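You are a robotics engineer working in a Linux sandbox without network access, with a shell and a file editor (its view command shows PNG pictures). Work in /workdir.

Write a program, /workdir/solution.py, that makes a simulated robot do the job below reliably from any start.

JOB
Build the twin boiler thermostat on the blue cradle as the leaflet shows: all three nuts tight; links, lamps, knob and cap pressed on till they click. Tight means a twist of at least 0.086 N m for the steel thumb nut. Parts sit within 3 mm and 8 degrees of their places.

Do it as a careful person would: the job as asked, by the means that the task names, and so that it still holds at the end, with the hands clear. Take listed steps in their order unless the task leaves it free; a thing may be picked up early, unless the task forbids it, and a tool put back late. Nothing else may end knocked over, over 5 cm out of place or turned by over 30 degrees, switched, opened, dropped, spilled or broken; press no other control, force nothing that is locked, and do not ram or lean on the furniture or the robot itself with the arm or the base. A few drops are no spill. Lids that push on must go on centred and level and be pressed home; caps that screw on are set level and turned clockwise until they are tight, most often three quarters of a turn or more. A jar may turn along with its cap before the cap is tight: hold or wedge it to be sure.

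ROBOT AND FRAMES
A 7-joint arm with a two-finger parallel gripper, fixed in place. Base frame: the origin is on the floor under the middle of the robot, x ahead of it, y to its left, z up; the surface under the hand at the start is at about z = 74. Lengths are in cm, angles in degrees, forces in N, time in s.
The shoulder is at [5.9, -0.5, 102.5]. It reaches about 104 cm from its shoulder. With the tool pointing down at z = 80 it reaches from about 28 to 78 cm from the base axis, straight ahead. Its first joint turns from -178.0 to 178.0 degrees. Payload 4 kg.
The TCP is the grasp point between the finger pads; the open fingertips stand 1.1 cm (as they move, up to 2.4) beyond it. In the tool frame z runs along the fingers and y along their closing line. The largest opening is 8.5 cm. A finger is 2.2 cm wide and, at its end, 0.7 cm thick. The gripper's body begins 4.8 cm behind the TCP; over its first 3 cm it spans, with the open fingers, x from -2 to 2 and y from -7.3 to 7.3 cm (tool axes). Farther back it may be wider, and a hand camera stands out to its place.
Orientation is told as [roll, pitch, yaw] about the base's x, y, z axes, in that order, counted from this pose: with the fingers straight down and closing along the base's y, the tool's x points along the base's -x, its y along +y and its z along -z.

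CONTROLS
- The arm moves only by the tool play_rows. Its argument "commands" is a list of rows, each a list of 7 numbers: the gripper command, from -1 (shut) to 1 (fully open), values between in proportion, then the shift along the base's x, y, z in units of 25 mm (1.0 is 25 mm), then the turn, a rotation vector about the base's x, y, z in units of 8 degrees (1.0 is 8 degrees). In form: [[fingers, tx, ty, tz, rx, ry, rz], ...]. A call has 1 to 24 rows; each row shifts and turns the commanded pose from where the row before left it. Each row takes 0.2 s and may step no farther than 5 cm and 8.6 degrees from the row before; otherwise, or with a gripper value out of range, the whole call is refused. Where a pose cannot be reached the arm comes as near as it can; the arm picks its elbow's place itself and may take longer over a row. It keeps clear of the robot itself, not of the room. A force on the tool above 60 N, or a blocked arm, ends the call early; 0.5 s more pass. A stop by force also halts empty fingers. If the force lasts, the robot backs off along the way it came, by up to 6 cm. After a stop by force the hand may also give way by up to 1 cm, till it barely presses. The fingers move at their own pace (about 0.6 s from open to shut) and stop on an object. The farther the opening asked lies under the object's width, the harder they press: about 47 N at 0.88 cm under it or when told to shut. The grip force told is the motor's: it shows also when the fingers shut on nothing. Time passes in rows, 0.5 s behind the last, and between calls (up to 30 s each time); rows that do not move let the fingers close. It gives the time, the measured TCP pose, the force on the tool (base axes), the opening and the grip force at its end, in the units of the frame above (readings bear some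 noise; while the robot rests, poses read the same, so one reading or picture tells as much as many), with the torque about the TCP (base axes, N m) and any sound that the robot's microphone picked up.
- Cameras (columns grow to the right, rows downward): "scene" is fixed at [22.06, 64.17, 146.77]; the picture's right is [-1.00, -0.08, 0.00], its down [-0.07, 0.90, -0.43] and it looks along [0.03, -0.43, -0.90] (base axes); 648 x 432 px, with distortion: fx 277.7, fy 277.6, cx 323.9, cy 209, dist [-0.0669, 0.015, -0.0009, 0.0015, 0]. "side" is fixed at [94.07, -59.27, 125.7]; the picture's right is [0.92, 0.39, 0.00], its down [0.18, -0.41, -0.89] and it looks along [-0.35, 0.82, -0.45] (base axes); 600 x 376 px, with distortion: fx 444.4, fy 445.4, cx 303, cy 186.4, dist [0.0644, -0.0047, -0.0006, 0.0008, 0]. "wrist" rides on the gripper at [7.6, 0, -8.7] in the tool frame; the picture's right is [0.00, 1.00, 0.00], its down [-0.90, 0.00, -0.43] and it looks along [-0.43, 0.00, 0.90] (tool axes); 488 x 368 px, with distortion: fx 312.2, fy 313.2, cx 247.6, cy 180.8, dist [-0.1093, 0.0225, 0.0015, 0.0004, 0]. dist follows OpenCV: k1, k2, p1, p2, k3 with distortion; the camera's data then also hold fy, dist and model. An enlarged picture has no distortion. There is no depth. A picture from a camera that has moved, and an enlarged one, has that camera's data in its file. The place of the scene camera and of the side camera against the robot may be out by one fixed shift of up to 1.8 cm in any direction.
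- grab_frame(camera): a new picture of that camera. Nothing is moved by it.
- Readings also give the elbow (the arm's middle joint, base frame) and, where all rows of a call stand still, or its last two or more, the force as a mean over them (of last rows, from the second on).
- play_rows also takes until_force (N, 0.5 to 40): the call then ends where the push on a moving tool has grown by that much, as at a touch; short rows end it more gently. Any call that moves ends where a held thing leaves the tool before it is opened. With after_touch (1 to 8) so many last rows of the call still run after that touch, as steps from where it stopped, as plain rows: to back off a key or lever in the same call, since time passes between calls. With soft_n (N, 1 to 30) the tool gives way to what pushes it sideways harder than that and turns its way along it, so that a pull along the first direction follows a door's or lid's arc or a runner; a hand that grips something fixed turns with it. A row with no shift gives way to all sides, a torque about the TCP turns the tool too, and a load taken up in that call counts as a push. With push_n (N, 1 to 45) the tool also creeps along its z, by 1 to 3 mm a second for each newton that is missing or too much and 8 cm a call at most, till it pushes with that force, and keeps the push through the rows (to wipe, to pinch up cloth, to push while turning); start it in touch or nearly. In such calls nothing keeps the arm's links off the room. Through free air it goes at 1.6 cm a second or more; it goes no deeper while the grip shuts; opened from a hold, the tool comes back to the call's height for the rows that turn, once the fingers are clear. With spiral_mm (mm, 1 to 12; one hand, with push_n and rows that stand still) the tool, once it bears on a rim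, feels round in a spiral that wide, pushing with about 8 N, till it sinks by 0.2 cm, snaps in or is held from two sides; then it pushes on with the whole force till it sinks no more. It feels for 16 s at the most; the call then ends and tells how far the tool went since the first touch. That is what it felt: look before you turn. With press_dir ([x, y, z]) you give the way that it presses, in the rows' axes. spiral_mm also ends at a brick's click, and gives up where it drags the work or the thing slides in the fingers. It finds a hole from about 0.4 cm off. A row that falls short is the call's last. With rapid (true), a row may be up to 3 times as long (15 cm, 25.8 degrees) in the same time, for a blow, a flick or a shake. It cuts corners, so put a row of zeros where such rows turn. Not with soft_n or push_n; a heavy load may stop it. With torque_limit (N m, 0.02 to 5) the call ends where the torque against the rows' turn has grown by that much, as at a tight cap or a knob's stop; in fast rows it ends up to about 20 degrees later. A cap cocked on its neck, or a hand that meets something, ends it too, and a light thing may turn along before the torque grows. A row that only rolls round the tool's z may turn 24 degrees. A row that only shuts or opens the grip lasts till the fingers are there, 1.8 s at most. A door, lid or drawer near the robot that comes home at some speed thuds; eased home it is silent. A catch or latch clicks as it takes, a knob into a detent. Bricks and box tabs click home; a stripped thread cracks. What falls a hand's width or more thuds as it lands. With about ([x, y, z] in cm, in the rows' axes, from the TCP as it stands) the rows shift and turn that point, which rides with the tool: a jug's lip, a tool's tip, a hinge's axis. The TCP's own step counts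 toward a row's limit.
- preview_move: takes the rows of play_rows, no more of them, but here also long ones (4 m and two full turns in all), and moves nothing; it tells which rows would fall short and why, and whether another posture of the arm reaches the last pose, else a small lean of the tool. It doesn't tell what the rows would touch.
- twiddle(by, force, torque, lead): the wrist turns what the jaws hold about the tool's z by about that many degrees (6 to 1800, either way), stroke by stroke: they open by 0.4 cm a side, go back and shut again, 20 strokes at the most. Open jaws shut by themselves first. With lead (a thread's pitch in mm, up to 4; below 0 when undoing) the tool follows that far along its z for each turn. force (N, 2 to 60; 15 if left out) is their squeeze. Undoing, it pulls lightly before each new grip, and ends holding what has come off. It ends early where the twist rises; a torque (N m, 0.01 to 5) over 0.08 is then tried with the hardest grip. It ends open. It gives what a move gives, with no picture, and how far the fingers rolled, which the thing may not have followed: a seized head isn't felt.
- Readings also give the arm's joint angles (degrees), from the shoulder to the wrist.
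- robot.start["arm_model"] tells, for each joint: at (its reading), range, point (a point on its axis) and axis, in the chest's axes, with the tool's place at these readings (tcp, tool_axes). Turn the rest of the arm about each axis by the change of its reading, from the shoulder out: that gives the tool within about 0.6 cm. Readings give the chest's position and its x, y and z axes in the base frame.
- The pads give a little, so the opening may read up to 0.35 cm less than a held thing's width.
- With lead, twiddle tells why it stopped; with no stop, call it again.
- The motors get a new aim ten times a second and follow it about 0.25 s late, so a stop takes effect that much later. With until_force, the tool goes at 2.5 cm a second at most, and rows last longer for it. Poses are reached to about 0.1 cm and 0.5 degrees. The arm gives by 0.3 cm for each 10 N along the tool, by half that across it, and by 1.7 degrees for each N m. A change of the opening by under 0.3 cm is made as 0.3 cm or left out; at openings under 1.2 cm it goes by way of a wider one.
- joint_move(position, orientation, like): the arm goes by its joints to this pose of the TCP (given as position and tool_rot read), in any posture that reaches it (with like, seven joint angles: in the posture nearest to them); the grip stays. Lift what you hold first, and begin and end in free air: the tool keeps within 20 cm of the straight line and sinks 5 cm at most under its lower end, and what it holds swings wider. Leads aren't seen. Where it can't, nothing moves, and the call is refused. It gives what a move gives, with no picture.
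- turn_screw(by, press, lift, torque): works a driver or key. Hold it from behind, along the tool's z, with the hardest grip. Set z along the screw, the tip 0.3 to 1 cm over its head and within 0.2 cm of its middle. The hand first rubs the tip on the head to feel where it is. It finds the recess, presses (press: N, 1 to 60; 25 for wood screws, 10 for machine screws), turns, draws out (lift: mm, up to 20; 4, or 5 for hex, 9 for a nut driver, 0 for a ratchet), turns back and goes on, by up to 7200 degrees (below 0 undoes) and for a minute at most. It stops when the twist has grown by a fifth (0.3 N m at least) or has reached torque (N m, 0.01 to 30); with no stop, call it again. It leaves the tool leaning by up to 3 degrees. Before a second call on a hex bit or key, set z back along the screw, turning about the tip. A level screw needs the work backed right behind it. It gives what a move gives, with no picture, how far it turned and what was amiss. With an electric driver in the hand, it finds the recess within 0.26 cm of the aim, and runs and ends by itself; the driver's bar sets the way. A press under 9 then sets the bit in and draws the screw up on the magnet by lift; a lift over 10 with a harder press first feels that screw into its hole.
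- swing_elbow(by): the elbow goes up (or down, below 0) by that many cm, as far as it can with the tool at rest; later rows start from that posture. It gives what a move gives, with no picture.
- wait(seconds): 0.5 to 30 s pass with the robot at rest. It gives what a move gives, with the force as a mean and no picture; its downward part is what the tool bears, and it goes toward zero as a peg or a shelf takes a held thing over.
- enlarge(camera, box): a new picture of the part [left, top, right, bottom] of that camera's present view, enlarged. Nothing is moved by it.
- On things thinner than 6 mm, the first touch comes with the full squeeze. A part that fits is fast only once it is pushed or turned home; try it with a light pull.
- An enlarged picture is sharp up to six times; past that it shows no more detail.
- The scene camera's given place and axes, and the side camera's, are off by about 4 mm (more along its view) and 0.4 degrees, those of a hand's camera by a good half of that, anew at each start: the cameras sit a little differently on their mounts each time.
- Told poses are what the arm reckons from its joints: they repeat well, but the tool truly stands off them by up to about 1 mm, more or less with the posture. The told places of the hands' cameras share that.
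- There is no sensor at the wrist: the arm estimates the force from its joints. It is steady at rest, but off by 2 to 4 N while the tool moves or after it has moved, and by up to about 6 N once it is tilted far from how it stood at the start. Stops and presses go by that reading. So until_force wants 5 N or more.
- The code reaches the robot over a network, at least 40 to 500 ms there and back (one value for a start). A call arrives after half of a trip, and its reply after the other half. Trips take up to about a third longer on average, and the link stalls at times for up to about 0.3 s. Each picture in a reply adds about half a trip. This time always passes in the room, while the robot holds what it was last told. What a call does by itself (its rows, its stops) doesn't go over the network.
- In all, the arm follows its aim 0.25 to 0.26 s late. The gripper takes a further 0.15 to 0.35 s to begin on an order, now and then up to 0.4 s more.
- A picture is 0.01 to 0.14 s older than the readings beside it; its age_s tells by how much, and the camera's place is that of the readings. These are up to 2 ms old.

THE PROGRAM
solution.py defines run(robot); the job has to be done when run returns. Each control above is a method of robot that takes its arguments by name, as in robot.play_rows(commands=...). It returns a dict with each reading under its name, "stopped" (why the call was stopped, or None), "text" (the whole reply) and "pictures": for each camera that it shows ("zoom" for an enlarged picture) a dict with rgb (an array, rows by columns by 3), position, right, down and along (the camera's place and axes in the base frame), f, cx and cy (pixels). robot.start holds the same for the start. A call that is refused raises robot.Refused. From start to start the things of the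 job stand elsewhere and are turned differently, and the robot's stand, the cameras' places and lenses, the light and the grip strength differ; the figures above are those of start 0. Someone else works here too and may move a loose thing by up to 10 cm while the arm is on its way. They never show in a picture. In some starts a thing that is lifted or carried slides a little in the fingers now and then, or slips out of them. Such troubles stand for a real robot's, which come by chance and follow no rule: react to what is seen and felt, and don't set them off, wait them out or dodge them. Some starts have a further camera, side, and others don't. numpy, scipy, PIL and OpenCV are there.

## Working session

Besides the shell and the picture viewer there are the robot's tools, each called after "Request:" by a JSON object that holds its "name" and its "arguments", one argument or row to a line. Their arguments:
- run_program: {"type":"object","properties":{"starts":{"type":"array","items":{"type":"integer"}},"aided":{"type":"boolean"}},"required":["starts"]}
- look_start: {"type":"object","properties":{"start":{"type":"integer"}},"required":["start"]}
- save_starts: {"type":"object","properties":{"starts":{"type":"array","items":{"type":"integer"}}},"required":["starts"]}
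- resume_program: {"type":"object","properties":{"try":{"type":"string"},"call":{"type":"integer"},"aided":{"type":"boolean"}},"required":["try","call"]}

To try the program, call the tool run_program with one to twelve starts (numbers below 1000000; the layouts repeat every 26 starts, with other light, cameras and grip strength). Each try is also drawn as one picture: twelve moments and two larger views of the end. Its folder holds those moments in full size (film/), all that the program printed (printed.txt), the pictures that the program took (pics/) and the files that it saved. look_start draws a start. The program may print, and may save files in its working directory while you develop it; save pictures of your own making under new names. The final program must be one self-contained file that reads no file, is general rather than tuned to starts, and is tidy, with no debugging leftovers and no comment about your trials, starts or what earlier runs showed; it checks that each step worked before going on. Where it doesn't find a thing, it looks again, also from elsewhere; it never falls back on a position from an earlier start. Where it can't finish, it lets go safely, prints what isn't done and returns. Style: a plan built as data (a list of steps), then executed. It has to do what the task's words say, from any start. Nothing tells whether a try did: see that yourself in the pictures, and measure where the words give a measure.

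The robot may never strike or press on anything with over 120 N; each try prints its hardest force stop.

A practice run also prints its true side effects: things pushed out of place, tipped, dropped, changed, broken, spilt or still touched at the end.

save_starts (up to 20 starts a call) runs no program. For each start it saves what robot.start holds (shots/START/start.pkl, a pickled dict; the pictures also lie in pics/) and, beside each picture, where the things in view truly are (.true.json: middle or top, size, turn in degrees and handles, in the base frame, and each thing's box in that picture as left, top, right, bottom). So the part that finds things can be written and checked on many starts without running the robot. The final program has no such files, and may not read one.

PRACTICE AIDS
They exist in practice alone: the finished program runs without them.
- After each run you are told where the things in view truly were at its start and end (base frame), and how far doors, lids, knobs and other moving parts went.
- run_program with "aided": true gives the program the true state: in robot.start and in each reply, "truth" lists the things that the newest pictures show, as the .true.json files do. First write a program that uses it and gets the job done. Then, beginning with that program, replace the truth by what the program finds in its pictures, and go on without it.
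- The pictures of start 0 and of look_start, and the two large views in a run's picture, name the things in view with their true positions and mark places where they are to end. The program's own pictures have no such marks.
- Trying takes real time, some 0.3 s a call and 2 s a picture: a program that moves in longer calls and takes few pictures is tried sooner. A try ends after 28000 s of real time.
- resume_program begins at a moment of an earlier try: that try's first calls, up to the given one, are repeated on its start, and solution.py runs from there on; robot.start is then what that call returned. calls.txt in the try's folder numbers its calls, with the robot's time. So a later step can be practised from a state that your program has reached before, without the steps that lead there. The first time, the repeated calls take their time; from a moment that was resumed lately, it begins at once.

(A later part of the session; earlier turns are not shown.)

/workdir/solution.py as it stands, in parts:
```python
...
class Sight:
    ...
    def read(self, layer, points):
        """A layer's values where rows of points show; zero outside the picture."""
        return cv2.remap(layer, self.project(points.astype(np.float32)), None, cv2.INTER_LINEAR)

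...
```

View /workdir/v.png

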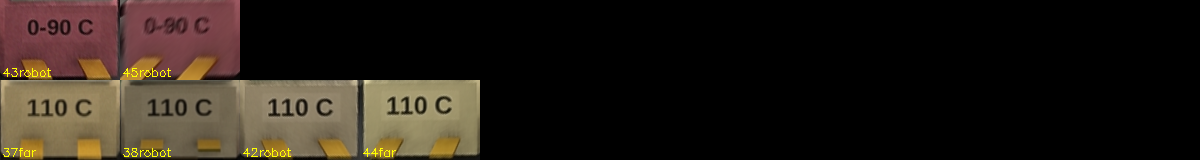

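```bash
cd /workdir && cat build.sh && ./build.sh && wc -l solution.py && python3 -c "import ast;ast.parse(open('solution.py').read())" && tail -30 solution.py && grep -n "open(\|pickle\|imwrite\|truth" solution.py
```

```text
#!/bin/bash
# ./build.sh            -> final solution.py
# ./build.sh "dict(..)" [extra.py] -> with the dev tail
cd /workdir
cat src/*.py > solution.py
if [ -n "$1" ]; then printf '\n\nDEV = %s\n' "$1" >> solution.py; cat dev/tail.py $2 >> solution.py; fi
python3 -c "import ast;ast.parse(open('solution.py').read())"
2390 solution.py
        self.arm.clicked = False
        for attempt in range(ATTEMPTS):
            try:
                self.do(step, attempt)
                return True
            except (Trouble, self.arm.robot.Refused) as trouble:
                print(f"{step.label}: {trouble}")
        return False

    def withdraw(self):
        """Puts down what the hand still holds, and takes the hand clear."""
        try:
            if self.hold:
                self.carry(self.hold.thing, None)
        except (Trouble, self.arm.robot.Refused) as trouble:
            print(trouble)
        if self.hold:
            self.arm.follow([moved(self.arm.aim, (TABLE - self.arm.aim[2, 3]) * Z)], 0.5, until_force=7)
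            self.let_go(self.arm.tool @ inv(self.hold.grip))
            self.back_off()
        self.arm.follow([raised(self.arm.aim, TABLE + 28)])


def run(robot):
    builder = Builder(robot)
    for number, step in enumerate(PLAN):
        if not builder.complete(step):
            print("Not done:", ", ".join(rest.label for rest in PLAN[number:]))
            break
    builder.withdraw()
```

Request:
{"name": "run_program", "arguments": {
  "starts": [47,48,49,50]
}}

```text
start 47: the program ran to its end; ended at 1392 s after 592 calls; force stops 0; side effects: none; picture: runs/040_start47/film.png
truly, at the start (base frame, cm): back plate middle [34.6, 35.1, 77.7], turned -57.0 degrees; brass immersion sleeve middle [70.1, 31.4, 77.0], turned -75.0 degrees; brass immersion sleeve middle [18.5, 64.1, 77.0], turned 57.0 degrees; control thermostat middle [46.4, 29.5, 75.7], turned -98.0 degrees; safety limiter middle [51.7, 76.5, 75.7], turned 179.0 degrees; clamp bar middle [33.4, 53.9, 74.4], turned 153.0 degrees; terminal block middle [69.3, 17.1, 75.7], turned -46.0 degrees; cable gland middle [76.7, 9.4, 75.4], turned -46.0 degrees; terminal block middle [72.8, 13.5, 75.7], turned -46.0 degrees; cable gland middle [80.5, 5.4, 75.4], turned -46.0 degrees; housing hood middle [96.0, 17.3, 76.8], turned 91.0 degrees; link plug middle [64.6, 12.6, 75.1], turned -46.0 degrees; link plug middle [68.1, 9.0, 75.1], turned -46.0 degrees; steel thumb nut middle [62.3, 8.3, 74.9], turned -46.0 degrees; steel thumb nut middle [66.1, 4.3, 74.9], turned -46.0 degrees; steel thumb nut middle [69.9, 0.3, 74.9], turned -46.0 degrees
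truly, at the end (base frame, cm): back plate middle [59.4, 31.1, 83.9], turned -45.0 degrees; brass immersion sleeve middle [57.3, 33.2, 79.0], turned -105.0 degrees; brass immersion sleeve middle [61.5, 29.2, 79.0], turned 134.0 degrees; control thermostat middle [57.4, 33.2, 82.6], turned 135.0 degrees; safety limiter middle [61.5, 29.2, 82.5], turned 135.0 degrees; clamp bar middle [59.4, 31.2, 85.1], turned 136.0 degrees; terminal block middle [54.1, 36.4, 82.5], turned 134.0 degrees; cable gland middle [52.4, 38.1, 82.2], turned 135.0 degrees; terminal block middle [64.7, 25.9, 82.5], turned 135.0 degrees; cable gland middle [66.4, 24.2, 82.2], turned -45.0 degrees; housing hood middle [59.5, 31.1, 84.0], turned -45.0 degrees; link plug middle [54.1, 36.4, 83.8], turned -46.0 degrees; link plug middle [64.7, 25.9, 83.8], turned -46.0 degrees; steel thumb nut middle [59.4, 31.1, 86.0], turned -81.0 degrees; steel thumb nut middle [55.4, 35.2, 87.3], turned -100.0 degrees; steel thumb nut middle [63.4, 27.1, 87.3], turned -58.0 degrees

start 48: the program ran to its end; ended at 1402 s after 582 calls; force stops 0; side effects: none; picture: runs/040_start48/film.png
truly, at the start (base frame, cm): back plate middle [39.1, 13.3, 77.7], turned 118.0 degrees; brass immersion sleeve middle [31.3, 37.5, 77.0], turned -43.0 degrees; brass immersion sleeve middle [42.8, 61.9, 77.0], turned 46.0 degrees; control thermostat middle [37.4, 25.0, 76.4], turned -150.0 degrees; safety limiter middle [63.1, 38.1, 75.7], turned 66.0 degrees; clamp bar middle [39.5, 51.7, 74.4], turned -48.0 degrees; terminal block middle [59.3, 8.3, 75.7], turned -39.0 degrees; cable gland middle [67.7, 1.6, 75.4], turned -39.0 degrees; terminal block middle [63.3, 5.2, 75.7], turned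 -39.0 degrees; cable gland middle [72.0, -1.8, 75.4], turned -39.0 degrees; housing hood middle [84.9, 18.7, 76.8], turned -147.0 degrees; link plug middle [55.3, 3.2, 75.1], turned -39.0 degrees; link plug middle [59.2, 0.1, 75.1], turned -39.0 degrees; steel thumb nut middle [53.5, -1.4, 74.9], turned -39.0 degrees; steel thumb nut middle [57.8, -4.8, 74.9], turned -39.0 degrees; steel thumb nut middle [62.1, -8.3, 74.9], turned -39.0 degrees
truly, at the end (base frame, cm): back plate middle [48.8, 27.6, 83.9], turned 135.0 degrees; brass immersion sleeve middle [46.8, 29.7, 79.0], turned 15.0 degrees; brass immersion sleeve middle [50.9, 25.6, 79.0], turned -105.0 degrees; control thermostat middle [46.8, 29.7, 82.6], turned -45.0 degrees; safety limiter middle [50.9, 25.6, 82.5], turned -45.0 degrees; clamp bar middle [48.9, 27.7, 85.1], turned -46.0 degrees; terminal block middle [43.5, 33.0, 82.5], turned 135.0 degrees; cable gland middle [41.8, 34.6, 82.2], turned 135.0 degrees; terminal block middle [54.1, 22.3, 82.5], turned -45.0 degrees; cable gland middle [55.8, 20.6, 82.2], turned -45.0 degrees; housing hood middle [48.9, 27.6, 84.0], turned -45.0 degrees; link plug middle [43.5, 33.0, 83.8], turned -45.0 degrees; link plug middle [54.1, 22.3, 83.8], turned -46.0 degrees; steel thumb nut middle [48.8, 27.6, 86.0], turned -82.0 degrees; steel thumb nut middle [44.8, 31.6, 87.3], turned -56.0 degrees; steel thumb nut middle [52.9, 23.6, 87.3], turned -56.0 degrees
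control thermostat: the fingers did not close on the control as they should

start 49: the program ran to its end; ended at 1448 s after 592 calls; force stops 0; side effects: none; picture: runs/040_start49/film.png
truly, at the start (base frame, cm): back plate middle [23.5, 56.3, 77.7], turned 136.0 degrees; brass immersion sleeve middle [52.5, 42.1, 77.0], turned 86.0 degrees; brass immersion sleeve middle [50.1, 54.4, 77.0], turned 137.0 degrees; control thermostat middle [47.2, 23.3, 75.7], turned 172.0 degrees; safety limiter middle [43.2, 38.2, 76.1], turned -131.0 degrees; clamp bar middle [49.3, 18.8, 74.4], turned -7.0 degrees; terminal block middle [65.6, 14.5, 75.7], turned -48.0 degrees; cable gland middle [72.8, 6.6, 75.4], turned -48.0 degrees; terminal block middle [69.0, 10.8, 75.7], turned -48.0 degrees; cable gland middle [76.5, 2.5, 75.4], turned -48.0 degrees; housing hood middle [84.5, 22.9, 76.8], turned -81.0 degrees; link plug middle [60.8, 10.2, 75.1], turned -48.0 degrees; link plug middle [64.2, 6.4, 75.1], turned -48.0 degrees; steel thumb nut middle [58.3, 5.9, 74.9], turned -48.0 degrees; steel thumb nut middle [62.0, 1.8, 74.9], turned -48.0 degrees; steel thumb nut middle [65.7, -2.3, 74.9], turned -48.0 degrees
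truly, at the end (base frame, cm): back plate middle [55.9, 27.6, 83.9], turned 135.0 degrees; brass immersion sleeve middle [53.8, 29.8, 79.0], turned 135.0 degrees; brass immersion sleeve middle [57.9, 25.6, 79.0], turned -166.0 degrees; control thermostat middle [53.9, 29.8, 82.6], turned -45.0 degrees; safety limiter middle [57.9, 25.7, 82.5], turned -45.0 degrees; clamp bar middle [55.9, 27.7, 85.1], turned -45.0 degrees; terminal block middle [50.6, 33.0, 82.5], turned -45.0 degrees; cable gland middle [48.9, 34.7, 82.2], turned 135.0 degrees; terminal block middle [61.2, 22.4, 82.5], turned -45.0 degrees; cable gland middle [62.9, 20.7, 82.2], turned -45.0 degrees; housing hood middle [55.9, 27.8, 84.0], turned -45.0 degrees; link plug middle [50.6, 33.0, 83.8], turned -45.0 degrees; link plug middle [61.2, 22.4, 83.8], turned -45.0 degrees; steel thumb nut middle [55.9, 27.6, 86.0], turned -148.0 degrees; steel thumb nut middle [51.8, 31.7, 87.3], turned -53.0 degrees; steel thumb nut middle [59.9, 23.6, 87.3], turned -53.0 degrees

start 50: the program ran to its end; ended at 1617 s after 642 calls; force stops 1, the hardest at 60 N; side effects: none; picture: runs/040_start50/film.png
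truly, at the start (base frame, cm): back plate middle [29.7, 51.4, 77.7], turned 143.0 degrees; brass immersion sleeve middle [15.0, 70.4, 77.0], turned -70.0 degrees; brass immersion sleeve middle [17.3, 53.8, 77.0], turned 42.0 degrees; control thermostat middle [49.3, 49.0, 76.5], turned 59.0 degrees; safety limiter middle [56.2, 53.5, 75.7], turned 96.0 degrees; clamp bar middle [39.2, 38.2, 74.4], turned -152.0 degrees; terminal block middle [60.6, 30.8, 75.7], turned -48.0 degrees; cable gland middle [67.7, 22.8, 75.4], turned -48.0 degrees; terminal block middle [63.9, 27.1, 75.7], turned -48.0 degrees; cable gland middle [71.4, 18.7, 75.4], turned -48.0 degrees; housing hood middle [72.5, 45.3, 76.8], turned 142.0 degrees; link plug middle [55.8, 26.5, 75.1], turned -48.0 degrees; link plug middle [59.1, 22.8, 75.1], turned -48.0 degrees; steel thumb nut middle [53.3, 22.2, 74.9], turned -48.0 degrees; steel thumb nut middle [56.9, 18.1, 74.9], turned -48.0 degrees; steel thumb nut middle [60.6, 14.0, 74.9], turned -48.0 degrees
truly, at the end (base frame, cm): back plate middle [52.4, 45.3, 83.9], turned 135.0 degrees; brass immersion sleeve middle [54.4, 43.1, 79.0], turned -165.0 degrees; brass immersion sleeve middle [50.4, 47.3, 79.0], turned 137.0 degrees; control thermostat middle [50.4, 47.3, 82.6], turned -45.0 degrees; safety limiter middle [54.5, 43.2, 82.5], turned 135.0 degrees; clamp bar middle [52.4, 45.2, 85.1], turned 134.0 degrees; terminal block middle [47.1, 50.5, 82.5], turned 135.0 degrees; cable gland middle [45.4, 52.2, 82.2], turned 135.0 degrees; terminal block middle [57.7, 39.9, 82.5], turned -45.0 degrees; cable gland middle [59.4, 38.2, 82.2], turned -45.0 degrees; housing hood middle [52.4, 45.2, 84.0], turned -45.0 degrees; link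 plug middle [47.1, 50.5, 83.8], turned -45.0 degrees; link plug middle [57.7, 39.9, 83.8], turned -45.0 degrees; steel thumb nut middle [52.4, 45.3, 86.0], turned 103.0 degrees; steel thumb nut middle [48.4, 49.3, 87.3], turned 128.0 degrees; steel thumb nut middle [56.4, 41.2, 87.3], turned -55.0 degrees
```

```bash
cd /workdir && ls runs | tail -6 && cat ends.py && python3 ends.py 040 && for d in runs/040_*; do echo == $d; cat $d/printed.txt | tail -5; done; grep -n -i "force\b.*stop\|stopped" runs/040_start50/calls.txt | head
```

```text
039_start45
039_start46
040_start47
040_start48
040_start49
040_start50
import sys,glob
from PIL import Image, ImageDraw
fs=sorted(f for r in sys.argv[1:] for f in glob.glob(f'runs/{r}*/film.png'))
W=Image.new('RGB',(640*2,260*((len(fs)+1)//2)))
for i,f in enumerate(fs):
    d=f.rsplit('/',1)[0]; last=Image.open(sorted(glob.glob(d+'/film/*.png'))[-1]).convert('RGB')
    a=last.resize((330,220)); b=Image.open(f).crop((695,600,1225,1000)).resize((310,234))
    x,y=640*(i%2),260*(i//2); W.paste(a,(x,y+14)); W.paste(b,(x+330,y+14)); ImageDraw.Draw(W).text((x+3,y+1),d[5:])
W.save('v.png')
== runs/040_start47
== runs/040_start48
control thermostat: the fingers did not close on the control as they should
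== runs/040_start49
== runs/040_start50
```

View /workdir/v.png

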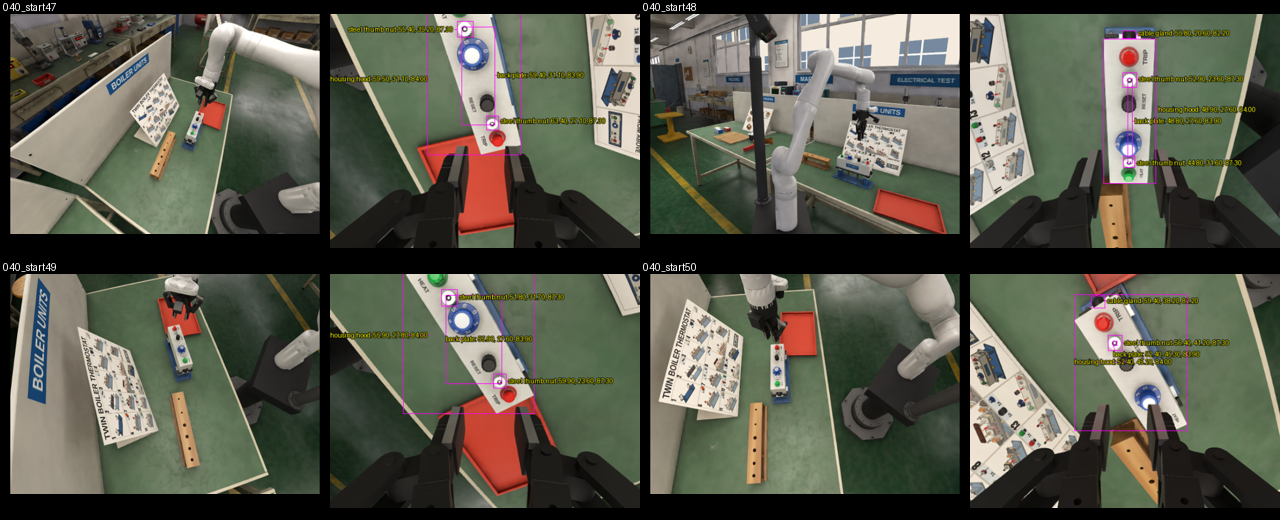

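```bash
cd /workdir && ls runs/040_start50 && head -5 runs/040_start50/calls.txt | cut -c1-300 && grep -n -i "60\b.*N\|stop\|blocked" runs/040_start50/calls.txt | cut -c1-260 | head -20
```

```text
calls.txt
film
film.png
pics
printed.txt
solution.py
1 5.5 s play_rows
2 10.0 s play_rows
3 10.3 s enlarge
4 10.8 s enlarge
5 11.3 s enlarge
117:117 260.7 s enlarge
```

```bash
cd /workdir && cat src/f_plan.py
```

```text
# ---------------------------------------------------------------------------------------------
# The leaflet's steps. A seat is a part's pose on its holder; the stroke is how far above the
# seat the two begin to meet.
# ---------------------------------------------------------------------------------------------
Step = namedtuple("Step", "label part holder seat stroke finish")
PLAN = [
    Step("back plate", "plate", "cradle", shift(0, 0, 6.2), 0.7, "set"),
    Step("left sleeve", "sleeve", "back plate", shift(-2.9, 0, -4.228), 5.2, "set"),
    Step("right sleeve", "sleeve", "back plate", shift(2.9, 0, -4.228), 5.2, "set"),
    Step("left gland", "gland", "back plate", shift(-9.17, 0, 0.972) @ turn(Z, 180), 1.45, "set"),
    Step("right gland", "gland", "back plate", shift(9.17, 0, 0.972), 1.45, "set"),
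    Step("left terminal block", "terminal", "back plate", shift(-7.54, 0, 0.972), 0.55, "set"),
    Step("right terminal block", "terminal", "back plate", shift(7.54, 0, 0.972), 0.55, "set"),
    Step("left link", "link", "left terminal block", shift(0, 0, 1.8), 0.8, "press"),
    Step("right link", "link", "right terminal block", shift(0, 0, 1.8), 0.8, "press"),
    Step("control thermostat", "control", "back plate", shift(-2.9, 0, 1.852), 4.95, "set"),
    Step("safety limiter", "limiter", "back plate", shift(2.9, 0, 1.852), 4.95, "set"),
    Step("clamp bar", "bar", "back plate", shift(0, 0, 4.452), 3.45, "set"),
    Step("middle nut", "nut", "back plate", shift(0, 0, 5.242), 0.87, "screw"),
    Step("hood", "hood", "back plate", shift(0, 0, 0.972), 6.95, "set"),
    Step("left nut", "nut", "hood", shift(-5.71, 0, 5.6), 0.83, "screw"),
    Step("right nut", "nut", "hood", shift(5.71, 0, 5.6), 0.83, "screw"),
    Step("green lamp", "green lamp", "hood", shift(-8.2, 0, 5.6), 1.07, "press"),
    Step("red lamp", "red lamp", "hood", shift(8.2, 0, 5.6), 1.07, "press"),
    Step("knob", "knob", "hood", shift(-2.9, 0, 5.7), 1.25, "press"),
    Step("reset cap", "cap", "hood", shift(2.9, 0, 5.7), 1.15, "press"),
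]
LEAN = {"set": 50, "press": 20, "screw": 5}
```

```bash
cd /workdir && awk '{printf "%s:%s:%s ", $1,$2,substr($4,1,4)} END{print ""}' runs/040_start50/calls.txt | fold -w 220 | head -60; ls runs/040_start50/pics | wc -l; ls runs/040_start50/pics | head
```

```text
1:5.5:play 2:10.0:play 3:10.3:enla 4:10.8:enla 5:11.3:enla 6:14.8:play 7:15.1:enla 8:15.6:enla 9:16.1:enla 10:19.6:play 11:19.9:enla 12:20.4:enla 13:20.9:enla 14:23.6:play 15:24.0:enla 16:24.5:enla 17:25.0:enla 18:28.6:p
lay 19:28.9:enla 20:29.4:enla 21:29.8:enla 22:33.4:play 23:33.8:enla 24:34.3:enla 25:34.8:enla 26:38.4:play 27:38.7:enla 28:39.2:enla 29:39.6:enla 30:68.9:play 31:69.2:enla 32:73.4:play 33:73.7:enla 34:81.6:play 35:84.6:
play 36:85.0:enla 37:87.8:play 38:88.1:enla 39:89.4:play 40:91.5:play 41:93.2:play 42:95.1:play 43:98.2:play 44:104.5:play 45:110.3:play 46:116.1:play 47:116.4:enla 48:117.7:play 49:119.0:play 50:121.2:play 51:123.2:play
 52:124.9:play 53:132.2:play 54:137.8:play 55:139.0:play 56:139.3:enla 57:140.7:play 58:142.7:play 59:144.3:play 60:146.0:play 61:149.1:play 62:149.4:enla 63:152.2:play 64:152.5:enla 65:154.8:play 66:155.1:enla 67:156.4:
play 68:157.7:play 69:160.8:play 70:162.4:play 71:164.1:play 72:164.4:enla 73:171.2:play 74:171.5:enla 75:172.8:play 76:174.8:play 77:176.6:play 78:178.2:play 79:184.7:play 80:185.9:play 81:186.2:enla 82:186.8:enla 83:18
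8.2:play 84:189.4:play 85:191.7:play 86:194.3:play 87:196.5:play 88:198.2:play 89:199.8:play 90:200.1:enla 91:206.9:play 92:207.2:enla 93:208.7:play 94:210.5:play 95:212.1:play 96:213.7:play 97:220.2:play 98:220.6:enla 9
9:221.2:enla 100:222.5:play 101:223.7:play 102:226.1:play 103:228.9:play 104:231.1:play 105:232.8:play 106:234.4:play 107:234.8:enla 108:240.0:play 109:240.3:enla 110:241.8:play 111:243.7:play 112:245.3:play 113:246.9:pl
ay 114:253.0:play 115:258.6:play 116:260.4:play 117:260.7:enla 118:261.3:enla 119:262.6:play 120:264.0:play 121:268.5:play 122:270.0:play 123:271.8:play 124:272.1:enla 125:278.3:play 126:283.8:play 127:284.1:enla 128:285
.6:play 129:287.6:play 130:289.2:play 131:290.9:play 132:294.8:play 133:295.1:enla 134:295.7:enla 135:297.8:play 136:299.0:play 137:303.2:play 138:304.9:play 139:306.8:play 140:307.3:enla 141:310.4:play 142:310.7:enla 14
3:312.1:play 144:314.1:play 145:316.3:play 146:317.9:play 147:324.1:play 148:326.8:play 149:327.1:enla 150:327.7:enla 151:329.1:play 152:330.4:play 153:333.5:play 154:335.5:play 155:337.1:play 156:337.5:enla 157:344.1:pl
ay 158:345.8:play 159:346.1:enla 160:347.6:play 161:349.6:play 162:351.5:play 163:353.1:play 164:357.1:play 165:357.4:enla 166:358.1:enla 167:359.4:play 168:361.4:play 169:364.4:play 170:366.0:play 171:367.6:play 172:367
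.9:enla 173:371.8:play 174:372.1:enla 175:373.6:play 176:375.6:play 177:377.6:play 178:379.5:play 179:383.9:play 180:384.3:enla 181:384.8:enla 182:385.4:enla 183:386.7:play 184:387.9:play 185:391.3:play 186:393.0:play 18
7:394.0:play 188:395.1:play 189:396.1:play 190:397.1:play 191:398.2:play 192:399.2:play 193:400.2:play 194:401.3:play 195:402.3:play 196:403.3:play 197:405.4:play 198:407.1:play 199:413.1:play 200:416.1:play 201:416.5:en
la 202:417.9:play 203:419.9:play 204:421.5:play 205:423.1:play 206:426.2:play 207:426.6:enla 208:427.0:enla 209:427.9:enla 210:429.2:play 211:430.4:play 212:433.8:play 213:435.4:play 214:436.4:play 215:437.5:play 216:438
.5:play 217:439.5:play 218:440.8:play 219:441.8:play 220:442.9:play 221:443.9:play 222:445.9:play 223:447.6:play 224:447.9:enla 225:450.2:play 226:451.6:play 227:455.5:play 228:456.5:play 229:457.5:play 230:458.5:play 23
1:459.6:play 232:460.6:play 233:461.6:play 234:462.7:play 235:463.7:play 236:464.7:play 237:465.7:play 238:468.1:play 239:469.9:play 240:476.9:play 241:483.3:play 242:484.5:play 243:484.9:enla 244:486.3:play 245:488.9:pl
ay 246:490.7:play 247:492.4:play 248:498.9:play 249:501.9:play 250:502.2:enla 251:502.8:enla 252:512.4:play 253:516.0:play 254:516.3:enla 255:517.8:play 256:519.2:play 257:520.8:play 258:522.6:play 259:525.0:play 260:531
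.2:play 261:536.8:play 262:537.1:enla 263:542.5:play 264:544.5:play 265:544.9:enla 266:549.0:play 267:549.3:enla 268:555.5:play 269:555.8:enla 270:557.4:play 271:559.2:play 272:560.8:play 273:562.5:play 274:568.9:play 27
5:574.5:play 276:575.5:play 277:575.9:enla 278:576.5:enla 279:577.9:play 280:579.1:play 281:581.5:play 282:584.0:play 283:586.1:play 284:587.6:play 285:589.2:play 286:589.6:enla 287:595.6:play 288:597.4:play 289:597.7:en
la 290:602.0:play 291:602.3:enla 292:635.1:play 293:635.4:enla 294:637.3:play 295:639.0:play 296:641.7:play 297:643.0:play 298:645.8:play 299:647.0:play 300:649.5:play 301:651.5:play 302:651.9:enla 303:655.2:play 304:655
.5:enla 305:664.0:play 306:664.4:enla 307:666.7:play 308:668.5:play 309:670.6:play 310:672.2:play 311:680.3:play 312:680.6:enla 313:682.0:play 314:683.2:play 315:685.6:play 316:687.4:play 317:689.2:play 318:691.9:play 31
9:692.2:enla 320:693.7:play 321:695.8:play 322:697.9:play 323:699.5:play 324:706.5:play 325:709.7:play 326:710.1:enla 327:710.7:enla 328:712.0:play 329:713.2:play 330:715.3:play 331:722.4:play 332:723.4:play 333:724.5:pl
ay 334:726.4:play 335:726.8:enla 336:728.7:play 337:730.4:play 338:730.7:enla 339:736.8:play 340:737.1:enla 341:738.6:play 342:740.5:play 343:742.1:play 344:743.7:play 345:748.4:play 346:748.7:enla 347:749.3:enla 348:750
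.6:play 349:751.9:play 350:754.3:play 351:756.2:play 352:774.4:play 353:775.5:play 354:776.5:play 355:778.5:play 356:778.9:enla 357:780.9:play 358:782.5:play 359:782.9:enla 360:788.4:play 361:788.7:enla 362:790.1:play 36
3:792.1:play 364:793.7:play 365:795.5:play 366:802.0:play 367:803.5:play 368:803.9:enla 369:804.5:enla 370:806.0:play 371:807.4:play 372:810.4:play 373:813.8:play 374:815.9:play 375:817.6:play 376:817.9:enla 377:822.1:pl
ay 378:823.7:play 379:833.7:play 380:834.7:play 381:843.8:play 382:844.9:play 383:854.0:play 384:855.1:play 385:863.9:play 386:864.9:play 387:874.1:play 388:875.1:play 389:883.6:play 390:884.6:play 391:893.2:play 392:894
.2:play 393:902.8:play 394:903.8:play 395:912.4:play 396:913.4:play 397:915.1:play 398:921.4:twid 399:924.0:play 400:933.2:play 401:934.2:play 402:935.9:play 403:942.3:twid 404:944.9:play 405:953.0:play 406:954.0:play 40
7:955.7:play 408:967.4:twid 409:969.0:play 410:969.3:enla 411:992.4:play 412:992.7:enla 413:994.7:play 414:997.6:play 415:998.9:play 416:1004.5:play 417:1006.5:play 418:1007.7:play 419:1009.8:play 420:1011.8:play 421:101
2.2:enla 422:1016.7:play 423:1017.0:enla 424:1021.8:play 425:1022.2:enla 426:1023.6:play 427:1025.6:play 428:1027.2:play 429:1028.8:play 430:1035.3:play 431:1038.1:play 432:1038.5:enla 433:1041.2:play 434:1041.5:enla 435
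:1043.4:play 436:1043.7:enla 437:1045.1:play 438:1046.3:play 439:1048.5:play 440:1051.8:play 441:1054.1:play 442:1055.7:play 443:1057.4:play 444:1057.7:enla 445:1064.4:play 446:1064.7:enla 447:1066.1:play 448:1068.1:play
 449:1069.8:play 450:1071.5:play 451:1078.6:play 452:1084.2:play 453:1085.2:play 454:1085.5:enla 455:1086.2:enla 456:1087.5:play 457:1088.7:play 458:1091.6:play 459:1095.1:play 460:1097.1:play 461:1098.7:play 462:1099.1:
enla 463:1103.1:play 464:1104.7:play 465:1114.2:play 466:1115.2:play 467:1124.4:play 468:1125.4:play 469:1135.4:play 470:1136.4:play 471:1145.6:play 472:1146.7:play 473:1155.5:play 474:1156.5:play 475:1165.1:play 476:116
6.1:play 477:1175.2:play 478:1176.2:play 479:1185.4:play 480:1186.4:play 481:1195.2:play 482:1196.2:play 483:1197.9:play 484:1203.9:twid 485:1206.5:play 486:1215.7:play 487:1216.8:play 488:1218.5:play 489:1224.5:twid 490
:1227.1:play 491:1235.9:play 492:1237.0:play 493:1238.6:play 494:1250.2:twid 495:1251.9:play 496:1252.2:enla 497:1258.8:play 498:1259.1:enla 499:1260.7:play 500:1262.8:play 501:1264.4:play 502:1266.8:play 503:1271.1:play
 504:1271.5:enla 505:1272.1:enla 506:1273.5:play 507:1274.8:play 508:1277.6:play 509:1281.0:play 510:1283.1:play 511:1284.7:play 512:1285.0:enla 513:1291.4:play 514:1296.1:play 515:1297.7:play 516:1306.8:play 517:1307.9:
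play 518:1317.0:play 519:1318.0:play 520:1327.4:play 521:1328.5:play 522:1337.2:play 523:1338.2:play 524:1347.2:play 525:1348.2:play 526:1356.7:play 527:1357.7:play 528:1366.6:play 529:1367.6:play 530:1376.8:play 531:137
7.8:play 532:1387.1:play 533:1388.1:play 534:1389.7:play 535:1396.0:twid 536:1398.7:play 537:1407.8:play 538:1408.8:play 539:1410.4:play 540:1416.4:twid 541:1419.1:play 542:1428.3:play 543:1429.4:play 544:1431.0:play 545
:1442.7:twid 546:1444.3:play 547:1444.7:enla 548:1451.0:play 549:1451.3:enla 550:1452.7:play 551:1454.7:play 552:1456.3:play 553:1457.8:play 554:1462.8:play 555:1463.1:enla 556:1463.7:enla 557:1465.1:play 558:1466.3:play
 559:1470.0:play 560:1471.8:play 561:1472.8:play 562:1473.9:play 563:1474.9:play 564:1476.0:play 565:1477.0:play 566:1478.0:play 567:1479.1:play 568:1481.0:play 569:1482.6:play 570:1489.3:play 571:1489.6:enla 572:1491.0:
play 573:1493.1:play 574:1494.7:play 575:1496.2:play 576:1502.3:play 577:1503.4:play 578:1503.7:enla 579:1504.3:enla 580:1505.7:play 581:1506.9:play 582:1510.5:play 583:1512.0:play 584:1513.0:play 585:1514.0:play 586:151
5.0:play 587:1516.1:play 588:1517.1:play 589:1518.7:play 590:1520.3:play 591:1526.8:play 592:1530.2:play 593:1530.5:enla 594:1531.9:play 595:1533.9:play 596:1535.5:play 597:1537.2:play 598:1542.1:play 599:1542.5:enla 600
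:1543.2:enla 601:1544.6:play 602:1546.0:play 603:1549.8:play 604:1551.4:play 605:1552.5:play 606:1553.5:play 607:1554.5:play 608:1555.6:play 609:1556.6:play 610:1557.6:play 611:1558.7:play 612:1559.7:play 613:1561.8:play
 614:1563.4:play 615:1569.9:play 616:1575.5:play 617:1579.5:play 618:1579.9:enla 619:1581.2:play 620:1583.2:play 621:1584.8:play 622:1586.5:play 623:1590.8:play 624:1591.2:enla 625:1591.8:enla 626:1593.3:play 627:1594.5:
play 628:1597.5:play 629:1600.7:play 630:1602.8:play 631:1603.1:enla 632:1604.8:play 633:1605.8:play 634:1606.9:play 635:1607.9:play 636:1608.9:play 637:1610.0:play 638:1611.0:play 639:1612.1:play 640:1613.7:play 641:161
5.3:play 642:1616.7:play 
262
000_scene.json
000_scene.png
000_side.json
000_side.png
000_wrist.json
000_wrist.png
004_zoom.json
004_zoom.png
005_zoom.json
005_zoom.png
```

```bash
cd /workdir && cat src/d_arm.py
```

```text
# ---------------------------------------------------------------------------------------------
# The arm
# ---------------------------------------------------------------------------------------------
UPPER_ARM, FOREARM, HAND = 42.08, 31.44, 30.95
SHOULDER = np.array([6.0, 0.0, 102.5])
DOWN = turn(Y, 180)
OPEN = 8.5
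STILL = np.zeros(6)


class Trouble(Exception):
    """Something did not go as it should; the step may be tried again."""


def camera_pose(picture):
    axes = np.array([picture["right"], picture["down"], picture["along"]]).T
    return pose(Rotation.from_matrix(axes).as_matrix(), picture["position"])


def tool_pose(reply):
    return pose(Rotation.from_euler("xyz", reply["tool_rot"], degrees=True).as_matrix(), reply["position"]) @ DOWN


def posture(T):
    """The arm's posture, with the elbow straight above, for one tool pose or for many.

    It gives the wrist's distance from the shoulder, the forearm's heading and pitch, and the
    three angles of the wrist.
    """
    x, y, z = np.moveaxis(T[..., :3, 3] - HAND * T[..., :3, 2] - SHOULDER, -1, 0)
    pan, span = np.arctan2(y, x), np.sqrt(x * x + y * y + z * z)
    bend = np.arccos(np.clip((span ** 2 + FOREARM ** 2 - UPPER_ARM ** 2) / (2 * span * FOREARM), -1, 1))
    pitch = np.arctan2(np.hypot(x, y), z) + bend
    outward = np.cos(pan)[..., None] * T[..., 0, :3] + np.sin(pan)[..., None] * T[..., 1, :3]
    side = np.cos(pan)[..., None] * T[..., 1, :3] - np.sin(pan)[..., None] * T[..., 0, :3]
    under = np.cos(pitch)[..., None] * outward - np.sin(pitch)[..., None] * T[..., 2, :3]
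    along = np.sin(pitch)[..., None] * outward + np.cos(pitch)[..., None] * T[..., 2, :3]
    angles = [pan, pitch, np.arctan2(side[..., 2], under[..., 2]), np.arccos(np.clip(along[..., 2], -1, 1)),
              np.arctan2(-along[..., 1], along[..., 0])]
    return span, np.degrees(np.stack(angles, -1))


def orientation(angles):
    pan, pitch, roll, bend, spin = angles
    return (turn(Z, pan) @ turn(Y, pitch) @ turn(Z, roll) @ turn(Y, bend) @ turn(Z, spin + 180))[:3, :3]


def strain(T):
    """Zero for easy postures, rising toward the arm's limits, and infinite beyond them."""
    span, angles = posture(T)
    roll, bend, spin = np.moveaxis(np.abs(angles[..., 2:]), -1, 0)
    nearness = np.stack([(span - 69) / 4.1, (36 - span) / 6, (roll - 60) / 60, (30 - bend) / 20,
                         (bend - 100) / 12, (spin - 135) / 30, (angles[..., 0] - 90) / 20]).clip(0)
    return np.where(nearness.max(0) > 1, np.inf, (nearness ** 2).sum(0))


def supple(T, slack):
    """Whether the wrist's joints keep off their ends, but for that many degrees."""
    _, bend, spin = np.abs(posture(T)[1][2:])
    return bend < 112 + slack and spin < 165 + slack


class Arm:
    """Moves the tool along poses, and keeps the last readings."""

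    def __init__(self, robot):
        self.robot, self.reply = robot, robot.start
        self.aim, self.opening, self.clicked = self.tool, OPEN, False

    @property
    def tool(self):
        return tool_pose(self.reply)

    @property
    def width(self):
        return self.reply["width"]

    @property
    def wound_up(self):
        """Whether the arm is far from the posture for which the moves are planned."""
        _, lift, roll = self.reply["joint angles"][:3]
        return lift < -10 or abs(roll) > 70

    def call(self, control, **arguments):
        self.reply = getattr(self.robot, control)(**arguments)
        sounds = " ".join(line for line in self.reply["text"].splitlines() if line.startswith("heard"))
        self.clicked |= "snap" in sounds or "click" in sounds
        return self.reply

    def play(self, rows, openings=None, **options):
        """Plays rows of (shift, rotation vector), and tells why they were stopped, if they were."""
        fingers = np.clip(2 * np.array(openings or [self.opening] * len(rows)) / OPEN - 1, -1, 1)
        commands = np.c_[fingers, np.array(rows) / [2.5, 2.5, 2.5, 8, 8, 8]].tolist()
        for first in range(0, len(commands), 24):
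            if self.call("play_rows", commands=commands[first:first + 24], **options)["stopped"]:
                self.aim = self.tool
                break
        return self.reply["stopped"]

    def follow(self, poses, stride=3.5, **options):
        rows = []
        for T in poses:
            leg = np.r_[T[:3, 3] - self.aim[:3, 3], turn_between(self.aim, T)]
            count = int(max(norm(leg[:3]) / stride, norm(leg[3:]) / 8)) + 1
            rows += [leg / count] * count
            self.aim = T
        stopped = self.play(rows, **options)
        if not options:
            # The aim follows the readings, but for a share of what friction in the joints explains.
            lack, twist = self.aim[:3, 3] - self.tool[:3, 3], turn_between(self.tool, self.aim)
            self.aim = moved(spun(self.tool, twist * 0.3 / max(norm(twist), 0.45), self.tool[:3, 3]),
                             lack * 0.06 / max(norm(lack), 0.09))
        return stopped

    def grip(self, opening):
        opening = float(np.clip(opening, 0, OPEN))
        if opening != self.opening:
            self.opening = opening
            self.play([STILL] * 2)

    def unwind(self, T):
        """Goes to a pose by the joints, in the posture that has the elbow on top."""
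        pan, _, roll, bend, _ = posture(T)[1]
        angles = Rotation.from_matrix((T @ DOWN)[:3, :3]).as_euler("xyz", degrees=True).tolist()
        try:
            self.call("joint_move", position=T[:3, 3].tolist(), orientation=angles,
                      like=[pan, 30, 0, 90, roll, bend, wrap(angles[2] + 180 - pan)])
        except self.robot.Refused:
            pass
        self.aim = self.tool

    def ease_off(self, home):
        """Rises till the hand bears on nothing, but does not pull at a thing that is home."""
        risen = False
        for _ in range(10):
            height, push = self.tool[2, 3], self.reply["wrist_force"][2]
            if push < 5 and (risen or home):
                break
            self.play([np.r_[0, 0, max(0.028 * push, 0.08), 0, 0, 0]])
            risen = self.tool[2, 3] > height + 0.03
        self.aim = self.tool

    def feel_in(self, width):
        """Feels round for the hole under a held thing and pushes it in; tells if the hole was felt."""
        self.play([STILL] * 3, push_n=12, spiral_mm=10 * width, press_dir=[0, 0, -1])
        return "two sides" in self.reply["text"]

    def drag(self, motions):
        """Comes down on what is just below, takes it through level motions under a light push, and tells its motion."""
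        push, start = dict(push_n=8, press_dir=[0, 0, -1]), self.tool
        if self.follow([moved(self.aim, -2 * Z)], 0.2, until_force=7):
            self.play([STILL] * 2, **push)
            start = self.tool
            self.follow([M @ self.aim for M in motions], 0.7, **push)
        self.aim = end = self.tool
        self.follow([moved(end, 3 * Z)])
        return end @ inv(start) if end[2, 3] > start[2, 3] - 0.6 else np.eye(4)

    def shove(self, tool, motion):
        """Goes to a pose behind a thing, pushes it as far as it goes lightly, draws back, and tells its motion."""
        self.follow([tool], 0.5, until_force=9)
        start = self.aim
        self.follow([motion @ start], 0.5, until_force=12)
        end = self.aim
        self.follow([moved(end, -0.3 * unit(motion[:3, 3])) @ shift(z=-back) for back in (0, 5)], 1.5)
        return end @ inv(start)

    def push_home(self, depth, force):
        """Comes down by about that depth and pushes straight and ever harder, up to that force, till it clicks."""
        floor = self.tool[2, 3] - depth - 0.5
        self.follow([moved(self.aim, (floor - self.aim[2, 3]) * Z)], 0.2, until_force=10)
        for _ in range(14):
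            *side, push = self.reply["wrist_force"]
            relief = 0.015 * unit(side) * max(norm(side) - 4, 0)
            if (self.clicked or push > force or self.tool[2, 3] < floor
                    or self.play([np.r_[relief, -min(0.03 * (force + 5 - push), 0.45), 0, 0, 0]])):
                break
        self.ease_off(self.clicked)

    def spin(self, width, sweep, strokes):
        """Turns a nut clockwise with so light a grip that the pads slip once it is tight."""
        roll = np.r_[0, 0, 0, 0, 0, sweep / 5]
        self.opening = width + 0.7
        self.play(([STILL] + [-roll] * 5 + [STILL] + [roll] * 5) * strokes,
                  ([width - 0.3] * 6 + [self.opening] * 6) * strokes)

    def tighten(self, sweep, torque, pitch):
        """Turns a nut on by a short stroke, and tells if the twist has reached that torque."""
        self.call("twiddle", by=sweep, force=15, torque=torque, lead=10 * pitch)
        self.aim = self.tool
        return "rose to the torque" in self.reply["text"]


class Eye:
    """The camera on the hand."""

    def __init__(self, arm):
        self.arm, self.lens = arm, arm.robot.start["pictures"]["wrist"]
        self.mount = inv(arm.tool) @ camera_pose(self.lens)
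        self.error, self.cast = np.eye(4), np.zeros(2)

    def shoot(self, box=(0, 0, 1, 1)):
        """A picture of a part of the view, given in shares of its width and height."""
        box = np.round(np.tile(self.lens["rgb"].shape[1::-1], 2) * box).astype(int)
        picture = self.arm.robot.enlarge(camera="wrist", box=box.tolist())["pictures"]["zoom"]
        return picture, self.arm.tool, self.arm.width

    def develop(self, shot, hold=None):
        picture, tool, width = shot
        cover = [(hand_shape(round(width, 1), with_wrist=False), tool)]
        cover += [(hold.thing.shape, tool @ inv(hold.grip))] if hold else []
        return Sight(picture, camera_pose(picture) @ self.error, cover, self.cast)

    def calibrate(self, shots):
        self.error = camera_error([(picture, tool) for picture, tool, _ in shots[:4]])
        self.cast = colour_cast(np.concatenate([picture["rgb"] for picture, _, _ in shots]))

    def look_at(self, shape, T, hold=None, margin=1.0):
        """An enlarged picture of a shape."""
        seen = apply(inv(self.arm.tool @ self.mount @ self.error) @ T, shape.points)
        flat = seen[:, :2] / seen[:, 2:].clip(2)
        flat = flat / (1 + 0.1 * (flat ** 2).sum(1, keepdims=True).clip(0, 1))
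        size = np.array(self.lens["rgb"].shape[1::-1])
        shares = ((self.lens["f"] * flat + [self.lens["cx"], self.lens["cy"]]) / size).clip(0, 1)
        border = margin * self.lens["f"] / seen[:, 2].mean() / size
        half = np.clip((np.ptp(shares, axis=0) / 2 + border).max(), 0.12, 0.5)
        centre = ((shares.min(0) + shares.max(0)) / 2).clip(half, 1 - half)
        return self.develop(self.shoot(np.r_[centre - half, centre + half]), hold)

    def viewpoint(self, bearing, radius, height, lean):
        """The tool pose that has the camera there, leaning outward from straight down."""
        R = turn(Z, bearing + 180) @ turn(Y, angle(self.mount[:3, 2], Z) + lean) @ DOWN
        camera = apply(turn(Z, bearing), [radius, 0, 0]) + [*SHOULDER[:2], height]
        return moved(R, camera - apply(R, self.mount[:3, 3]))
```

```bash
cd /workdir && cat src/i_builder.py
```

```text
# ---------------------------------------------------------------------------------------------
# Doing the steps
# ---------------------------------------------------------------------------------------------
SWEEP = 100          # degrees that the fingers turn a nut in one stroke
PITCH = 0.08         # of the studs' thread
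THREAD = 0.48        # how far above its seat a nut meets the thread
TIGHT = 0.12         # N m, with a margin over the twist that the job asks for
PUSH = 51            # N, the hardest push on a part that is to click
ATTEMPTS = 12


class Builder(Handler):
    def __init__(self, robot):
        super().__init__(robot)
        self.built = {}

    def put(self, step, T):
        """Lowers the held part onto its seat and lets it go; tells how high above the seat it was felt to be."""
        arm = self.arm
        arm.clicked = False
        self.insert(T, step.stroke, {"set": 0.25, "press": 0.45, "screw": THREAD + 0.15}[step.finish])
        if step.finish == "press" and not arm.clicked:
            arm.push_home(self.height_over(T), PUSH - 10)
            if not arm.clicked and self.height_over(T) > 0.5:
                self.draw_back(T, step.stroke)
        if step.finish == "screw":
            if self.hold.thing.tumbled and self.height_over(T) < THREAD / 2.5:
                self.draw_back(T, step.stroke, upside_down=True)
            arm.follow([moved(spun(arm.aim, -SWEEP * Z, T[:3, 3]), -0.2 * Z)])
        left = self.height_over(T)
        self.let_go(T)
        self.back_off()
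        return left

    def set(self, part, left):
        self.inspect(part, 2 * left if left > 0.25 else 0.0)

    def press(self, part, left):
        """Presses on a part's top with the shut fingers, unless it has clicked already."""
        arm, top = self.arm, part.pose @ shift(z=part.shape.high[2] + fingertip(0))
        if arm.clicked:
            return
        self.inspect(part, left + 0.3, left + 0.6)
        tool = min((top @ turn(Z, a) @ DOWN for a in range(0, 360, 15)),
                   key=lambda T: norm(turn_between(arm.tool, T)) / 90 + strain(T)
                   - 5 * room(hand_shape(0.0), moved(T, -0.3 * Z), self.others(part), 0.4))
        arm.grip(0)
        self.travel(moved(tool, 2.5 * Z))
        arm.push_home(arm.tool[2, 3] - tool[2, 3], PUSH)
        self.back_off()
        arm.grip(OPEN / 2)
        if not arm.clicked:
            raise Trouble(f"the {part.name} does not click home")

    def screw(self, nut, left):
        """Runs a nut down with light strokes, and has the wrist confirm that it is tight."""
        self.inspect(nut, left + 0.3, left + 0.7)
        arm, axis, width, others = self.arm, nut.pose[:3, 3], nut.kind.pinches[0].width, self.others(nut)
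        homes = [moved(turn(Z, a) @ DOWN, axis + (fingertip(width) + 0.3) * Z) for a in range(0, 360, 10)]
        home = min(homes, key=lambda T: norm(turn_between(arm.tool, T)) / 200 + max(
            min(crowding(tool, width, others, 2) + strain(tool), 9)
            for tool in (spun(T, -a * Z, axis) for a in range(0, SWEEP + 1, 25))))
        arm.opening, tight = width + 0.7, False
        self.travel(moved(home, 4 * Z))
        for turned in range(SWEEP, int(1.7 * 360 * THREAD / PITCH), 2 * SWEEP):
            arm.follow([home], stride=1.0)
            if turned > 0.8 * 360 * THREAD / PITCH or nut.turnings:
                arm.follow([spun(home, -0.3 * SWEEP * Z, axis)])
                tight = arm.tighten(0.4 * SWEEP, TIGHT, PITCH)
                if tight:
                    break
                arm.follow([home])
            arm.spin(width, SWEEP, 2)
        nut.turnings += 1
        self.back_off()
        if not tight:
            if nut.tumbled and nut.turnings % 2 == 0:
                nut.pose = nut.pose @ overturn(nut.name)
            raise Trouble("the nut does not get tight")
        self.inspect(nut, THREAD)

    def clear_seat(self, part, seat):
        """Puts aside the loose things that would be in the part's way, or shut in by it."""
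        placed = Thing(part.name, seat.pose)
        for thing in self.loose():
            space = [gap((part.shape, seat.pose), (thing.shape, moved(thing.pose, rise * Z)), 8) for rise in range(9)]
            if thing is not part and space[0] < 8:
                before = [t for t in self.things if t is not part]
                if min(space) < 0.3 or (self.choose_grip(thing, None, before + [placed])[0] is None
                                        and self.choose_grip(thing, None, before)[0] is not None):
                    self.carry(thing, None)

    def stock_up(self, name, attempt):
        """Looks for what is lost, and for the part that is needed if it isn't known where it is."""
        for look in range(attempt, attempt + 3):
            lost, known = self.lost is not None, list(self.things)
            if lost:
                self.look_round()
            missing = any(sum(t.name == key for t in self.things) < kind.count for key, kind in KINDS.items())
            if lost and missing or not self.loose(name) or not any(t.name == "cradle" for t in self.things):
                self.survey(6 * (look % 3 - 1) if look else 0)
            if all([self.confirm(t) for t in self.loose() if t.tumbled and t not in known]):
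                break
        for cradle in (t for t in self.things if t.name == "cradle"):
            cradle.built_in, self.built["cradle"] = True, cradle
        if not self.loose(name) or "cradle" not in self.built:
            self.mirages = []
            raise Trouble(f"the {name if 'cradle' in self.built else 'cradle'} is not to be seen")

    def do(self, step, attempt):
        self.straighten()
        if self.hold and (self.hold.thing.name != step.part or attempt % 3 == 2):
            self.carry(self.hold.thing, None)
        if not self.hold:
            self.stock_up(step.part, attempt)
        sweep = SWEEP * (step.finish == "screw")
        seat = Place(step.seat, step.stroke, LEAN[step.finish], self.built[step.holder], sweep)
        part = self.hold.thing if self.hold else min(self.loose(step.part), key=lambda t: distance(t.pose, seat.pose))
        x, y, z = part.pose[:3, 3] - seat.pose[:3, 3]
        begun = (not self.hold and step.finish != "set" and np.hypot(x, y) < 0.35 and z < step.stroke
                 and angle(part.pose[:3, 2], Z) < 8 and (step.finish == "screw" or attempt % 3 < 2))
        if begun:
            part.pose = like(part.name, seat.pose, part.pose)
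            self.look_down(part.middle, 18)
        elif not self.hold:
            self.clear_seat(part, seat)
        getattr(self, step.finish)(part, max(z, 0.3) if begun else self.put(step, self.carry(part, seat)))
        part.pose, part.built_in, self.built[step.label] = seat.pose, True, part

    def complete(self, step):
        """Does a step, trying again as long as that makes sense, and tells if it is done."""
        self.arm.clicked = False
        for attempt in range(ATTEMPTS):
            try:
                self.do(step, attempt)
                return True
            except (Trouble, self.arm.robot.Refused) as trouble:
                print(f"{step.label}: {trouble}")
        return False

    def withdraw(self):
        """Puts down what the hand still holds, and takes the hand clear."""
        try:
            if self.hold:
                self.carry(self.hold.thing, None)
        except (Trouble, self.arm.robot.Refused) as trouble:
            print(trouble)
        if self.hold:
            self.arm.follow([moved(self.arm.aim, (TABLE - self.arm.aim[2, 3]) * Z)], 0.5, until_force=7)
            self.let_go(self.arm.tool @ inv(self.hold.grip))
            self.back_off()
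        self.arm.follow([raised(self.arm.aim, TABLE + 28)])


def run(robot):
    builder = Builder(robot)
    for number, step in enumerate(PLAN):
        if not builder.complete(step):
            print("Not done:", ", ".join(rest.label for rest in PLAN[number:]))
            break
    builder.withdraw()
```

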